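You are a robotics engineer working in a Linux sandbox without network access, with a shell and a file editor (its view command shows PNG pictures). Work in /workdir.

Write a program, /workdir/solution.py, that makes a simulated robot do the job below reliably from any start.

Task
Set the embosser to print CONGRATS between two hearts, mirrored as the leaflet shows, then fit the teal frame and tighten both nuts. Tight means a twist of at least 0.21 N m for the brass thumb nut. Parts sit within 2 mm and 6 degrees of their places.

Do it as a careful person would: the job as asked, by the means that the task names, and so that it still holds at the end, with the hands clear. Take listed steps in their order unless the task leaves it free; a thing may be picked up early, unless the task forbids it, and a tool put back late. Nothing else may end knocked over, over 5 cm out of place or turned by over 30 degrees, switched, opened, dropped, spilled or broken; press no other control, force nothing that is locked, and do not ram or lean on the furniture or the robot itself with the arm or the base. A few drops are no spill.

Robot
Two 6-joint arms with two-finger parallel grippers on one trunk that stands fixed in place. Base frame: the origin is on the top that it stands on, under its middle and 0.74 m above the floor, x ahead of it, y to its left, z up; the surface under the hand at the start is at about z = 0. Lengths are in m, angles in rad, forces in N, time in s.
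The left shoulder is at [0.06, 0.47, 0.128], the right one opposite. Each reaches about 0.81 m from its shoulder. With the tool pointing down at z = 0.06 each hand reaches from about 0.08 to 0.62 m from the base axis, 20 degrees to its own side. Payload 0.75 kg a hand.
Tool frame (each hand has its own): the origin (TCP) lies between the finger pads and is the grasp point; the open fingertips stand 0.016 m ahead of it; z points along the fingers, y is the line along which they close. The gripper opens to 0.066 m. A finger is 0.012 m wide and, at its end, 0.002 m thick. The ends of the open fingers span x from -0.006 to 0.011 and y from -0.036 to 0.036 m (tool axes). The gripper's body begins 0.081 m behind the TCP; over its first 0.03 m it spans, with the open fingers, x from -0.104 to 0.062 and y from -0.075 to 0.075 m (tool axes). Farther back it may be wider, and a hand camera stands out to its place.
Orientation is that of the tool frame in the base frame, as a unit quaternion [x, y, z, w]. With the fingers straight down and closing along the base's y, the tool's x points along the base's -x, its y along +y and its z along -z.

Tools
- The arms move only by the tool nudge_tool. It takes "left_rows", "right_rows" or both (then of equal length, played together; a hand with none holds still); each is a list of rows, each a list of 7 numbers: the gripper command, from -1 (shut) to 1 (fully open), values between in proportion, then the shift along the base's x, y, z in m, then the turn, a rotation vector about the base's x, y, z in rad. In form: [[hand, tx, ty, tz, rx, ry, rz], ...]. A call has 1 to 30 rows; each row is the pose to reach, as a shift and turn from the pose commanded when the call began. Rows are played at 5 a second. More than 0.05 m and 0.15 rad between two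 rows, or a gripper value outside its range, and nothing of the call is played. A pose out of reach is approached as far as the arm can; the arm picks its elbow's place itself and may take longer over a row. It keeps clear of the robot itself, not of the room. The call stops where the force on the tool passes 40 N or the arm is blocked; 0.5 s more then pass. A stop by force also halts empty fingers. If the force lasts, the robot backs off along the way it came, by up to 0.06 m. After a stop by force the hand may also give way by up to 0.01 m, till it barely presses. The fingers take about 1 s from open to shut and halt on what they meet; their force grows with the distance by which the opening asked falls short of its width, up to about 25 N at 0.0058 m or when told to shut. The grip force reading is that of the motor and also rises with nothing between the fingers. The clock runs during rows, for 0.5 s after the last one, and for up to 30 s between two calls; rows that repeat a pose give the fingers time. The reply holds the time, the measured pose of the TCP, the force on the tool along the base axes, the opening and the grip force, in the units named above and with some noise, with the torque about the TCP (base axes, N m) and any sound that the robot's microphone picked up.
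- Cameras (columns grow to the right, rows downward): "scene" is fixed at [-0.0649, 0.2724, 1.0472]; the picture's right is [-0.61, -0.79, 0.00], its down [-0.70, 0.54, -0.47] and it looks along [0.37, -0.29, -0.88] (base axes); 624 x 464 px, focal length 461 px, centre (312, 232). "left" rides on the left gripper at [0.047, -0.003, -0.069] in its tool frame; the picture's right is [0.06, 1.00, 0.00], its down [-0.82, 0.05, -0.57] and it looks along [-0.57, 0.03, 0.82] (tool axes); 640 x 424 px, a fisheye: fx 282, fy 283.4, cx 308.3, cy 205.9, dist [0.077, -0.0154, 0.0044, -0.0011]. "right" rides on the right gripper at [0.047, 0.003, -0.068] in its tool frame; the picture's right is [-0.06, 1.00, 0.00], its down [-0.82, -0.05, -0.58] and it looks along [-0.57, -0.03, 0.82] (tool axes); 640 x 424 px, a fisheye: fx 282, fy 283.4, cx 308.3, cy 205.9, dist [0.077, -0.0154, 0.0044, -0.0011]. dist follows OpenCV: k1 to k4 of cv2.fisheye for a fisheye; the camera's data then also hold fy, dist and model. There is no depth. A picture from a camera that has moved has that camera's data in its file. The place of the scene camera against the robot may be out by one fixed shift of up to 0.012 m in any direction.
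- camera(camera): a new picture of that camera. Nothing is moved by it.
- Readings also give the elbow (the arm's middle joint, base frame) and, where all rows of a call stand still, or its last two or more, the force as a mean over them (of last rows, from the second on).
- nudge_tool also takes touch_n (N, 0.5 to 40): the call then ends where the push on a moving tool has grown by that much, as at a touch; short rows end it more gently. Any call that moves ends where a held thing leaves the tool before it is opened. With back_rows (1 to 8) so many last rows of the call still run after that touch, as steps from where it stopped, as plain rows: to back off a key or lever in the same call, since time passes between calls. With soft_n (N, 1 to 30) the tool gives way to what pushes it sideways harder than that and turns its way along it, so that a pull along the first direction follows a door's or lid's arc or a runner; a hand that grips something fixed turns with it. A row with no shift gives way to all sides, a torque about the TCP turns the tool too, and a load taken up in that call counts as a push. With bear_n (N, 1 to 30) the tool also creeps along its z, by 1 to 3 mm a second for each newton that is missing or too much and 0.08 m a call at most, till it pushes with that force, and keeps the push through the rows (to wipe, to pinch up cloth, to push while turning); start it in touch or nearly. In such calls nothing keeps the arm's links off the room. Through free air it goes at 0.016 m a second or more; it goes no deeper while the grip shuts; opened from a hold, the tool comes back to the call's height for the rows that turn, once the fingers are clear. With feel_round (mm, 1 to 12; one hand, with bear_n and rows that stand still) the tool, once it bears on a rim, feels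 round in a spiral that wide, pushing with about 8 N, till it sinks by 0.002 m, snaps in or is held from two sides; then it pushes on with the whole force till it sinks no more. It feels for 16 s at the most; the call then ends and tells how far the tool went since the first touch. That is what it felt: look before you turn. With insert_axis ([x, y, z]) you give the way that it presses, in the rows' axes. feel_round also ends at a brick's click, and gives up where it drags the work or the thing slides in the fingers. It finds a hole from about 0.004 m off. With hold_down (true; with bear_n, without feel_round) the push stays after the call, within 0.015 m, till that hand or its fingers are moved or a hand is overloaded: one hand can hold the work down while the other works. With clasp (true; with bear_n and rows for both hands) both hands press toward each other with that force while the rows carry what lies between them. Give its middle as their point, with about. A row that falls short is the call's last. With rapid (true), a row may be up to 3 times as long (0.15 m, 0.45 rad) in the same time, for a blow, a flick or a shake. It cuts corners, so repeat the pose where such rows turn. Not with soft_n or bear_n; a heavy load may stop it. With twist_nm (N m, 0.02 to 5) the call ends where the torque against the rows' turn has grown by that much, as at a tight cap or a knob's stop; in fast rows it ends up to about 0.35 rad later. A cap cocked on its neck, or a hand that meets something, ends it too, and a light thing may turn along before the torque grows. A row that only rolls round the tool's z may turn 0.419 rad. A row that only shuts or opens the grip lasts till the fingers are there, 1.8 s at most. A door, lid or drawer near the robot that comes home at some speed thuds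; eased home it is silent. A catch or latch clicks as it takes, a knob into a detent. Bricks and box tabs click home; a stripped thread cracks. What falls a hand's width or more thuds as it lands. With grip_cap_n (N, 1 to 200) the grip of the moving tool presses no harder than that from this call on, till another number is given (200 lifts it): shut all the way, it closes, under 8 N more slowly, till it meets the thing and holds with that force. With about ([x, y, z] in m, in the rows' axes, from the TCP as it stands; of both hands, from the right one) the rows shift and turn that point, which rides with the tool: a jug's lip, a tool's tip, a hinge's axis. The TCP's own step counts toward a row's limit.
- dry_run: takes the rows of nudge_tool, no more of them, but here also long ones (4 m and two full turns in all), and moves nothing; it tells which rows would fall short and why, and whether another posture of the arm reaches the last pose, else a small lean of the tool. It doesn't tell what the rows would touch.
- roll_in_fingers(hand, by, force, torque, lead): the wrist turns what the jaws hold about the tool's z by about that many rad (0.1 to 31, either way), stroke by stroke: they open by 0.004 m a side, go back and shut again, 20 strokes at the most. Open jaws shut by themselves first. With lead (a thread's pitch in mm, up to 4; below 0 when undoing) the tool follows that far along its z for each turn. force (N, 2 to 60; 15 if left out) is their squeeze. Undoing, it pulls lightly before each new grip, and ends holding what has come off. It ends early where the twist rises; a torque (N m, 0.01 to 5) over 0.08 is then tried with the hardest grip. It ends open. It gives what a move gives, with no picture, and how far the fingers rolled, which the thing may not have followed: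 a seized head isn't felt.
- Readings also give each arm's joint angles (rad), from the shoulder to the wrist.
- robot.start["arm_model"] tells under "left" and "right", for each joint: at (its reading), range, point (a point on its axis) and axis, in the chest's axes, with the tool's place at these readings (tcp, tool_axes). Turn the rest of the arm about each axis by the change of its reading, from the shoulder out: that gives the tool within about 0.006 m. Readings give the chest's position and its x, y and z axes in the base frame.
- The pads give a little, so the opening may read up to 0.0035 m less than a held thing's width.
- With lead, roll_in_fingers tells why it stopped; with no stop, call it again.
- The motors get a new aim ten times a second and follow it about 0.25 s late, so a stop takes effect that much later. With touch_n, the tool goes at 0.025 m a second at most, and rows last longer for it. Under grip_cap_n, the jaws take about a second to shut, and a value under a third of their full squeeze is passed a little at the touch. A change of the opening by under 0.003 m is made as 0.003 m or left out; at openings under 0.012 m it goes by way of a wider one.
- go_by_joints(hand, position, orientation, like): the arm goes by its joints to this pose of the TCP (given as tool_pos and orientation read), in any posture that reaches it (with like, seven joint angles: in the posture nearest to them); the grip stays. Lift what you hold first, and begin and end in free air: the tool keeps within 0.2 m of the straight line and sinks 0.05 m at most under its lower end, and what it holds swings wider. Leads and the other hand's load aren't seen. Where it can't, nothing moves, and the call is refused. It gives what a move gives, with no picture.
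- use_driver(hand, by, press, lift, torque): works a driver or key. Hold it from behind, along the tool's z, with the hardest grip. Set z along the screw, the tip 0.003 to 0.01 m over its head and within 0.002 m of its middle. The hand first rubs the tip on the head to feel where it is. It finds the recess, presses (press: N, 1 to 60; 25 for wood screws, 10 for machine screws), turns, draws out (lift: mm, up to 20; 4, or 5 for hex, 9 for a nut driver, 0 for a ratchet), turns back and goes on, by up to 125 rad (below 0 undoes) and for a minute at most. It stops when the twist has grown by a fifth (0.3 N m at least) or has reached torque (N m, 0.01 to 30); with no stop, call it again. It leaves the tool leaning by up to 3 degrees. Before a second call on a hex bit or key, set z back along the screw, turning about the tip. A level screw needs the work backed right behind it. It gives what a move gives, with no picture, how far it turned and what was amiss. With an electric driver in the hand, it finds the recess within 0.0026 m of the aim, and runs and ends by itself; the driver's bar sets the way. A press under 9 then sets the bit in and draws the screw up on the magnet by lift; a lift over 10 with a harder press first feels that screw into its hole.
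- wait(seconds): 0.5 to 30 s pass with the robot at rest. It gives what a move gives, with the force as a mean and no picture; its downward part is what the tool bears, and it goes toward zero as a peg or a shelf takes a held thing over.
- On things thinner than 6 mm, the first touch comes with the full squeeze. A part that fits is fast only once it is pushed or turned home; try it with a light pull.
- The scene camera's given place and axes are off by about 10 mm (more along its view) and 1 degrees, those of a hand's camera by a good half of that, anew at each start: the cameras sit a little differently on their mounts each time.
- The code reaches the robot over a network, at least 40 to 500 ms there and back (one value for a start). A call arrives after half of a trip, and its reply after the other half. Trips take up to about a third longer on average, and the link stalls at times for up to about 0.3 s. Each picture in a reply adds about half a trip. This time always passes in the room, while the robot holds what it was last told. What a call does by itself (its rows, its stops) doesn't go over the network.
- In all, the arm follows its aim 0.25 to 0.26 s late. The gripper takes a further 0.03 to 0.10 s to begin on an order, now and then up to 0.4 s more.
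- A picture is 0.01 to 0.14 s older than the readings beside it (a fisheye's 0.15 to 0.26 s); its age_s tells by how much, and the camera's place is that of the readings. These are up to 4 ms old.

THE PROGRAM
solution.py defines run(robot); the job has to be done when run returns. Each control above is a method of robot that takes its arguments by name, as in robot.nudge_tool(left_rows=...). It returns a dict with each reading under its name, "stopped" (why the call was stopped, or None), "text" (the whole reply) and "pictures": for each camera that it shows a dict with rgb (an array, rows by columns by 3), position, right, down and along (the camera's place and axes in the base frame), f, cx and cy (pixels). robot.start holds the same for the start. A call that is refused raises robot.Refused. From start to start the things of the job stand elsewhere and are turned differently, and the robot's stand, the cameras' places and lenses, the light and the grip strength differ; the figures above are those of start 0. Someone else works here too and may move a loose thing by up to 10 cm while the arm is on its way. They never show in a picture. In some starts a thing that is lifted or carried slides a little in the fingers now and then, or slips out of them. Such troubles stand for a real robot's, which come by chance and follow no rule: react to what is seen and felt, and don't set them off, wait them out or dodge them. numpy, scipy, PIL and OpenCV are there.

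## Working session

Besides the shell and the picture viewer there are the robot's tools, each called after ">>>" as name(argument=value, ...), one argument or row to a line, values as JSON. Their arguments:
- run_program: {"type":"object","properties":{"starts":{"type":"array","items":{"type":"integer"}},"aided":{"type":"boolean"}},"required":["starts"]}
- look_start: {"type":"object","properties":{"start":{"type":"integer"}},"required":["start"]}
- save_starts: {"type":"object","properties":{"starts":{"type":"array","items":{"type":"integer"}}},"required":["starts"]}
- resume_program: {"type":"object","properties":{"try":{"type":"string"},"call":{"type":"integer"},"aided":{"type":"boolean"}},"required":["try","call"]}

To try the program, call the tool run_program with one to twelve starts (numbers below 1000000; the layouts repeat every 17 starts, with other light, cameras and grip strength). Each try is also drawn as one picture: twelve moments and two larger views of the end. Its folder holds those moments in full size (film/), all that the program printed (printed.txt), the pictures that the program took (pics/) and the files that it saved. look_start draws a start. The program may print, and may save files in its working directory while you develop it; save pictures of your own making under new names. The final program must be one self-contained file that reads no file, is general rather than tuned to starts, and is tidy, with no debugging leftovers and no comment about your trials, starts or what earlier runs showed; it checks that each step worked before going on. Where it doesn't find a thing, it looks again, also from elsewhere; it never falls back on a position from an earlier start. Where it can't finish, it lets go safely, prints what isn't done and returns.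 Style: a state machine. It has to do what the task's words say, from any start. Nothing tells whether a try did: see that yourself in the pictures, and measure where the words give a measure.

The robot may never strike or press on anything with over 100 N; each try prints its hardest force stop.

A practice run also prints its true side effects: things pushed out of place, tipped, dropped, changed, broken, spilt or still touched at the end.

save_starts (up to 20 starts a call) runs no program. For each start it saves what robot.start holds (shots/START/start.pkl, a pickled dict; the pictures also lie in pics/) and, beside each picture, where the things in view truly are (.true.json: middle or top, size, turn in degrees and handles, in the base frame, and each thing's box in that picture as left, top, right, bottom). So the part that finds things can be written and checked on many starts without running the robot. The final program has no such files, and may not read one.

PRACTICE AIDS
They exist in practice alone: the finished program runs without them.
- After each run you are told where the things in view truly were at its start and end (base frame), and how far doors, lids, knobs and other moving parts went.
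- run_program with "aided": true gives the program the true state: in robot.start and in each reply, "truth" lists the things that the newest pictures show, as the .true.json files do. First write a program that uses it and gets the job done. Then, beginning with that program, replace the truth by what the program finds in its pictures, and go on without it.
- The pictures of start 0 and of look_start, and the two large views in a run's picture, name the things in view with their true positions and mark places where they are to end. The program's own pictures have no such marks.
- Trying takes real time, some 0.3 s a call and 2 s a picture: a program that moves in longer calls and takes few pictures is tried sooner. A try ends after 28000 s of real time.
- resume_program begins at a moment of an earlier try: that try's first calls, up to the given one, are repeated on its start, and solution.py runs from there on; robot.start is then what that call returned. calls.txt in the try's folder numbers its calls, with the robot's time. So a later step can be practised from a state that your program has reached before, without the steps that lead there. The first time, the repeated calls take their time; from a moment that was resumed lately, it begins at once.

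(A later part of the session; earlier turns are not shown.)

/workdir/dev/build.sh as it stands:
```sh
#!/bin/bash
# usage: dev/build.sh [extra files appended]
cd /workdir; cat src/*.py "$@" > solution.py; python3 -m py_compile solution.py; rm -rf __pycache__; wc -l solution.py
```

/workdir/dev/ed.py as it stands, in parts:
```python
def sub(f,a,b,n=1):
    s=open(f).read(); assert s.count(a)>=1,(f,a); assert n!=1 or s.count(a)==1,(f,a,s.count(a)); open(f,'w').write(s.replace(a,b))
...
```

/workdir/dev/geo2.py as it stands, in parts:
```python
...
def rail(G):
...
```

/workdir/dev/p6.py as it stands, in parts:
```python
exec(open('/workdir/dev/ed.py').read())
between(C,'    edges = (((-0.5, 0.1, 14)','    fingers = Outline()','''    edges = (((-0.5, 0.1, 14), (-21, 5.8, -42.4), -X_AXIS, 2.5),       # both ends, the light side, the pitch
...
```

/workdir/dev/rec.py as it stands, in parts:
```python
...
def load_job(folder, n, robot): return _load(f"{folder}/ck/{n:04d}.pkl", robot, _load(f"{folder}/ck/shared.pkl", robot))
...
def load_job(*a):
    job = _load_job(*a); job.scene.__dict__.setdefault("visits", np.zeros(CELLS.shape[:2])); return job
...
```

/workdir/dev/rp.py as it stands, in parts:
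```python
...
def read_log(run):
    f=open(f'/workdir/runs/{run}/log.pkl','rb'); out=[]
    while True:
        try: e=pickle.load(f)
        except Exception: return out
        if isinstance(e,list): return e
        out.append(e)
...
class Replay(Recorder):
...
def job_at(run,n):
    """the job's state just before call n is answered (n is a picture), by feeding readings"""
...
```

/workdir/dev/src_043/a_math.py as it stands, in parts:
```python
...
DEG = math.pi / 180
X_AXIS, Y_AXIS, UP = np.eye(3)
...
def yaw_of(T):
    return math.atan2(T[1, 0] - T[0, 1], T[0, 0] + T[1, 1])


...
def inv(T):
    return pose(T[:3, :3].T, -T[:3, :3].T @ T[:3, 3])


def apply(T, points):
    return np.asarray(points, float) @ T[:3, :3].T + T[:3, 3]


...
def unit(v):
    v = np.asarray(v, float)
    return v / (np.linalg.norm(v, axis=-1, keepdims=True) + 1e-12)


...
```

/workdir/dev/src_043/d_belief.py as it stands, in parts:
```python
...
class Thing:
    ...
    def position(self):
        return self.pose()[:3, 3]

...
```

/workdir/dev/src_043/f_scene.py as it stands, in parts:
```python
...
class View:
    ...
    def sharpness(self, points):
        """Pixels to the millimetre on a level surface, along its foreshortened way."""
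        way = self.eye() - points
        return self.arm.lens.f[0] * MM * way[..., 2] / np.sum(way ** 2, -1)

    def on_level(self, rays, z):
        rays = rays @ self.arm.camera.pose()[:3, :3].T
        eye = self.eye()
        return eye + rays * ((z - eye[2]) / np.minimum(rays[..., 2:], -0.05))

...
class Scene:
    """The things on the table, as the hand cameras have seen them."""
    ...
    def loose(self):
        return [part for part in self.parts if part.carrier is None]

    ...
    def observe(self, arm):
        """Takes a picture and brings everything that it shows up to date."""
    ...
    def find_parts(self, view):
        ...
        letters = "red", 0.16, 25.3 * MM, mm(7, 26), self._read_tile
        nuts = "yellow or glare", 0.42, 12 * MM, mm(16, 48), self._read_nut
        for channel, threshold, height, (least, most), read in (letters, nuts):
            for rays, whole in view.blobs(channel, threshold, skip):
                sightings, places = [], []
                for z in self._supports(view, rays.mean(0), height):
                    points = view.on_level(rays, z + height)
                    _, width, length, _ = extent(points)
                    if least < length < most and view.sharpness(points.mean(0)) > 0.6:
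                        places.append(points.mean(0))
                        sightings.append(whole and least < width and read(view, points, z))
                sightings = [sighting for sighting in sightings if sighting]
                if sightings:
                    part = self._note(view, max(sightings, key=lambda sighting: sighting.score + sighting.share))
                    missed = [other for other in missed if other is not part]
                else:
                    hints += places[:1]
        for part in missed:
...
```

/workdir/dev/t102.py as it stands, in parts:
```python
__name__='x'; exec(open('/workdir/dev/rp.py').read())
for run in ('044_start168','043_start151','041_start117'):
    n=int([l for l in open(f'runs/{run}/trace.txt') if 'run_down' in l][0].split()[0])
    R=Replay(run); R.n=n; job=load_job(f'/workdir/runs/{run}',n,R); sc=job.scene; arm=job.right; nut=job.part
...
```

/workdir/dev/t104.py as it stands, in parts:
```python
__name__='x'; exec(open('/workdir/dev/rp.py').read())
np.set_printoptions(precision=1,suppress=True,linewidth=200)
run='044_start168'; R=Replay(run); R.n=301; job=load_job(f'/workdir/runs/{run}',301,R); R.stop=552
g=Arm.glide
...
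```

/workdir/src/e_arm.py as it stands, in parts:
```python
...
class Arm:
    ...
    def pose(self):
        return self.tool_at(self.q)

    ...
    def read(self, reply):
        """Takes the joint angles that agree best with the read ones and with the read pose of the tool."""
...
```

```bash
cd /workdir; grep -n -E "STOP" -B8 -A42 runs/044_start170/trace.txt | grep -v -E "turn [0-9]" | cut -c1-190 | sed -E 's/ (♥|C|O|N|G|R|A|T|S):[0-9]+\/[0-9]+!?//g'; grep -E "relay" runs/044_start170/trace.txt
```

```text
305-355 t=795 verify the frame right
306-   pic 356 right rail:90/95 frame:73/81 parts PEnn
307-   done True [ 0.  0. -0. -0.  0.  0.]
308-356 t=795 choose the frame right
309-   grip right [ 272.7 -343.5    0.2] direct True cost 0.0 open 0.046 q [0.51, -0.09, 2.45, 0.04, 0.76, 2.69] cpu 5.1
310-356 t=795 approach the right nut right
311-   pic 359 right  parts [P][E][n]n
312-359 t=806 grasp the right nut right
313:   STOP stopped in row 7 (right hand): the held thing left the tool; the commanded pose is now the measured 
314-362 t=814 recover the right nut right
315-   pic 366 right  parts [P][E]n[n]
316-366 t=820 choose the right nut right
317-   grip right [ 270.4 -347.3    5.3] direct False cost 12.2 open 0.046 q [0.46, -0.09, 2.43, 0.04, 0.78, 1.23] cpu 0.1
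318-366 t=820 approach the right nut right
319-   pic 369 right rail:21/25 frame:40/54 parts PEn[n]
320-369 t=826 grasp the right nut right
321-   opening 0.0262
322-372 t=835 choose the right nut right
323-372 t=835 relay the right nut right
324-   pic 374 right rail:29/29 frame:52/74 parts PEn held [ 0.1  0.  -0.4  0.   2.8 -0. ]
325-378 t=852 choose the right nut right
326-378 t=852 search the right nut right
327-   pic 380 right rail:20/20 frame:34/49 parts P[E]n[n]
328-380 t=857 choose the right nut right
329-   grip right [185.  -62.5  -0. ] direct True cost 0.0 open 0.046 q [1.24, 0.41, 1.73, 0.04, 0.99, 1.31] cpu 5.4
330-380 t=857 approach the right nut right
331-   pic 383 right rail:23/23 frame:23/40! parts PEn[n]
332-383 t=867 grasp the right nut right
333-   opening 0.0266
334-388 t=877 choose the right nut right
335-388 t=877 carry the right nut right
336-   pic 390 right rail:108/134 frame:88/110 nut:48/53 parts P[E]n held [-0.4 -0.   0.7  7.1 -6.7 -0. ]
337-390 t=882 seat the right nut right
338-   pic 392 right rail:87/123 frame:94/114 nut:46/53 parts P[E]n held [-0.4  0.   0.5 10.8 -6.3 -0. ]
345-   pic 399 right rail:79/122 frame:99/114 nut:45/53 parts P[E]n held [-0.3  0.1  0.4 15.1 -5.8 -0. ]
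346-399 t=899 release the right nut right
348-402 t=905 verify the right nut right
349-   pic 403 right rail:125/147 frame:111/124 nut:51/59 parts P[E]n
350-   done True [-0.2  0.   6.1 -0.  -0.5 -0. ]
351-403 t=905 choose the right nut right
352-403 t=905 run_down the right nut right
353-   pic 406 right rail:111/145 frame:114/126 nut:56/65 parts P[E]n
354-   pic 412 right rail:89/134 frame:102/121 nut:62/68 parts P[E]n
355-   stroke 412 3.0 0.1 False [-0.8 -0.5 19.4] h 5.67
65 t=160 relay tile 2 (C) left
138 t=331 relay tile 5 (G) left
190 t=446 relay tile 6 (R) right
252 t=560 relay tile 8 (T) right
299 t=675 relay tile 10 (heart) left
372 t=835 relay the right nut right
```

```bash
cd /workdir; cat > dev/t105.py <<'E'
__name__='x'; exec(open('/workdir/dev/rp.py').read())
np.set_printoptions(precision=1,suppress=True,linewidth=200)
note=Scene._note; ON=[0]
def _note(s,view,sg):
    T=sg.pose
    if ON[0] and (T[2,3]>.008 or not any(np.linalg.norm(p.position()-T[:3,3])<.02 for p in s.loose())):
        ray=unit(apply(inv(view.arm.camera.pose()),T[:3,3]+.025*UP))
        print('   ',sg.kind,T[:3,3]*1e3,'score %.2f share %.2f sharp %.2f at table %.2f'%(sg.score,sg.share,view.sharpness(T[:3,3]+.025*UP),view.sharpness(view.on_level(ray,.025))))
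    return note(s,view,sg)
Scene._note=_note
def news(run,kinds):
    prev=None; out=[]
    for l in open(f'runs/{run}/trace.txt'):
        if ' pic ' not in l: continue
        w=l.split('parts')[1].split(); s=re.sub(r'[\[\]]','',w[0]) if w and w[0]!='held' else ''
        n=int(l.split()[1])
        if prev is not None and n>40 and any(s.count(k)>prev.count(k) for k in kinds): out.append(n)
        prev=s
    return out
for run,k in (('044_start168','A'),('043_start151','A'),('042_start134','An'),('042_start133','n')):
    for n in news(run,k)[:6]:
        ON[0]=0
        try: job,R,arm=job_at(run,n)
        except Exception as e: print(run,n,'skip',repr(e)[:60]); continue
        ON[0]=1; print(run,n); job.scene.observe(arm)
E
python3 dev/t105.py
```

```text
044_start168 86
    A [ 341.6 -422.2   13.7] score 0.78 share 0.49 sharp 0.70 at table 0.61
044_start168 100
    A [ 342.8 -427.5   12.9] score 0.85 share 0.44 sharp 0.64 at table 0.57
044_start168 102
    A [ 337.7 -406.7   19.8] score 0.81 share 0.39 sharp 0.64 at table 0.51
044_start168 279
    A [ 336.7 -394.3   29.2] score 0.81 share 0.44 sharp 0.60 at table 0.47
043_start151 148
    A [ 339.6 -412.2   20.7] score 0.76 share 0.46 sharp 0.63 at table 0.53
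043_start151 328
    A [ 338.3 -395.5   29.3] score 0.79 share 0.36 sharp 0.64 at table 0.50
042_start134 104
    A [ 337.9 -407.2   20. ] score 0.78 share 0.41 sharp 0.64 at table 0.52
042_start134 294
    A [ 337.5 -397.5   28.9] score 0.77 share 0.38 sharp 0.62 at table 0.49
042_start134 572
    A [ 334.2 -395.9   35.3] score 0.78 share 0.46 sharp 0.62 at table 0.49
042_start133 154
    nut [294.8  46.2  -0.1] score 0.87 share 0.87 sharp 0.57 at table 0.57
```

```bash
cd /workdir; cp -r src dev/src_044; python3 - <<'E'
exec(open('dev/ed.py').read())
sub(F,"""                    if least < length < most and view.sharpness(points.mean(0)) > 0.6:
""","""                    # from afar, a part behind the rail looks like one on it
                    if least < length < most and view.sharpness(points.mean(0)) > (0.9 if z else 0.6):
""")
E
python3 dev/t105.py; sed -n 1,12p dev/ed.py
```

```text
044_start168 86
044_start168 100
044_start168 102
044_start168 279
043_start151 148
043_start151 328
042_start134 104
042_start134 294
042_start134 572
042_start133 154
    nut [294.8  46.2  -0.1] score 0.87 share 0.87 sharp 0.57 at table 0.57
def sub(f,a,b,n=1):
    s=open(f).read(); assert s.count(a)>=1,(f,a); assert n!=1 or s.count(a)==1,(f,a,s.count(a)); open(f,'w').write(s.replace(a,b))
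def between(f,a,z,b):
    s=open(f).read(); assert s.count(a)==1,(f,a,s.count(a)); i=s.index(a); j=s.index(z,i); open(f,'w').write(s[:i]+b+s[j:])
A,B,C,D,E_,F,G,H,I=['/workdir/src/'+x for x in 'a_math.py b_edges.py c_parts.py d_belief.py e_arm.py f_scene.py g_plan.py h_steps.py i_job.py'.split()]
```

```bash
cd /workdir; cat > dev/t106.py <<'E'
__name__='x'; exec(open('/workdir/dev/rp.py').read())
np.set_printoptions(precision=0,suppress=True,linewidth=200)
for s in (160,165,167,170,172,161,164):
    run=f'044_start{s}'; R=Replay(run); out=[]; p0=None
    for l in open(f'runs/{run}/trace.txt'):
        w=l.split()
        if l[0]!=' ' and (w[2] in ('run_down','tighten','check') or w[2]=='approach' and ('nut' in l or p0 is None) or w[2]=='verify' and 'frame' in l):
            job=load_job(f'/workdir/runs/{run}',int(w[0]),R); T=job.scene.rail.pose(); p=np.r_[T[:2,3]*1e3,yaw_of(T)/DEG*10]
            p0=p if p0 is None else p0; out.append(f'{w[2][:4]}{w[-1][0]}{(p-p0).round().astype(int).tolist()}'.replace(' ',''))
    print(s,' '.join(out))
E
python3 dev/t106.py; grep stroke runs/044_start170/trace.txt | cut -c1-70 | awk '{printf "%s|", $0} END {print ""}' | sed 's/   stroke//g'
```

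```text
160 apprl[0,0,0] checr[2,0,0] verir[2,0,0] apprr[2,1,0] run_r[2,0,-2] tighr[2,0,-2] apprr[-1,-1,-15] run_l[-1,-1,-16] tighr[-1,0,-14] checr[-6,-1,1]
165 apprl[0,0,0] checr[1,0,0] verir[1,1,1] apprr[1,1,0] run_r[1,0,-1] tighr[0,-1,-7] apprr[-2,-1,-16] run_l[-2,0,-17] tighl[-10,4,10] checl[-10,4,10]
167 apprl[0,0,0] checr[1,0,-1] verir[1,0,-1] apprr[1,0,-1] run_r[1,0,-1] tighr[0,0,-5] apprr[0,-1,-8] run_l[1,1,-7] tighl[-6,6,17] checl[-6,6,18]
170 apprl[0,0,0] checl[1,0,-2] verir[2,0,0] apprr[2,0,0] apprr[2,0,0] apprr[2,1,0] run_r[2,0,-2] tighr[1,-1,-5] apprr[0,-1,-10] run_l[0,-1,-9] tighl[-10,7,19] checl[-10,7,19]
172 apprl[0,0,0] checr[2,0,-1] verir[2,0,0] apprr[2,0,0] run_r[2,0,-1] tighr[2,0,-4] apprr[1,0,-10] run_l[1,0,-10] tighr[1,-1,5] checr[-5,-1,18]
161 apprl[0,0,0] checr[1,0,0] verir[1,0,0] apprr[1,0,0] apprr[1,0,0] run_r[1,0,-2] tighr[2,-1,-1] apprr[3,-1,1] run_l[4,-1,1] tighl[1,0,2] checl[1,0,0]
164 apprl[0,0,0] checl[1,0,-2] verir[1,-1,-1] apprr[1,0,-2] run_r[1,-1,-1] tighr[2,-2,1] apprr[1,-2,-1] run_l[1,-1,-1] tighl[-3,0,6] checl[-3,0,4]
 412 3.0 0.1 False [-0.8 -0.5 19.4] h 5.67| 416 3.0 0.1 False [-0.   0.1 19.8] h 5.18| 420 3.0 0.1 False [-0.6 -0.7 19.9] h 4.71| 424 3.0 0.1 False [-0.5  0.1 20.2] h 4.30| 428 3.0 0.1 False [-0.5 -0.4 19.9] h 3.81| 432 3.0 0.1 False [-0.9  0.1 20.1] h 3.33| 436 3.0 0.1 False [-0.7  0.1 20.3] h 2.88| 440 3.0 0.1 False [-1.2 -0.3 19.7] h 2.43| 444 3.0 0.1 False [-1.1  0.6 20. ] h 1.96| 450 3.0 0.1 False [-0.9  0.6 20.6] h 1.52| 454 3.0 0.1 False [-0.4  0.3 20.5] h 1.01| 458 2.2 0.1 False [-0.4  0.4 20.6] h 0.73| 462 2.2 0.1 False [-0.2 -0.2 20.5] h 0.37| 466 2.2 0.1 True [-0.9 -0.1 20.5] h 0.31| 474 0.6 0.4 True [ 1.  -0.8 21.2] h 0.29| 480 0.6 0.4 True [ 1.6 -0.1 19.5] h 0.30| 486 0.6 0.4 True [ 2.5 -0.4 19.7] h 0.25| 490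 0.6 0.4 True [ 3.1  0.1 19.7] h 0.21| 496 0.6 0.4 True [ 1.   0.2 19.6] h 0.27| 500 0.6 0.4 False [ 1.8 -0.2 19.3] h 0.26| 504 0.6 0.4 True [ 1.4  0.2 19.2] h 0.32| 508 0.6 0.28 True [ 1.4 -0.  19.1] h 0.35| 538 3.0 0.1 False [ 0.2 -0.4 21.1] h 5.54| 542 3.0 0.1 False [ 1.2 -0.1 20.6] h 5.00| 550 3.0 0.1 False [-0.6  0.3 20.1] h 4.47| 554 3.0 0.1 False [ 0.6  0.2 19.9] h 4.07| 560 3.0 0.1 False [-0.1  0.6 19. ] h 3.55| 570 3.0 0.1 False [-1.5 -0.1 19.3] h 2.99| 576 3.0 0.1 False [ 0.7 -0.3 19.5] h 2.52| 580 3.0 0.1 False [ 1.4 -0.4 20.1] h 2.00| 586 3.0 0.1 False [-1.3  0.4 19.4] h 1.49| 592 3.0 0.1 False [ 0.9 -0.2 20.1] h 1.03| 598 2.2 0.1 False [-0.5 -0.8 19. ] h 0.75| 604 2.2 0.1 False [-0.2  0.4 19.4] h 0.44| 608 2.2 0.1 False [ 0.3  0.  19.9] h 0.09| 612 2.2 0.1 True [ 1.3 -0.5 20.3] h -0.08| 616 0.6 0.4 False [ 1.2  0.5 19.1] h -0.13| 622 0.6 0.4 True [ 2.4 -1.4 19.1] h -0.19| 626 0.6 0.4 True [ 1.6  0.5 19.1] h -0.19| 630 0.6 0.4 True [ 2.3  1.5 19.2] h -0.17| 634 0.6 0.4 True [ 2.5  1.  19.2] h -0.20| 638 0.6 0.4 True [ 2.4  1.  19.3] h -0.30| 642 0.6 0.4 True [ 2.3  1.2 19.3] h -0.37| 646 0.6 0.28 True [ 2.1  1.1 19.3] h -0.43|
```

```bash
cd /workdir; dev/build.sh dev/rec.py
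```

```text
2404 solution.py
```

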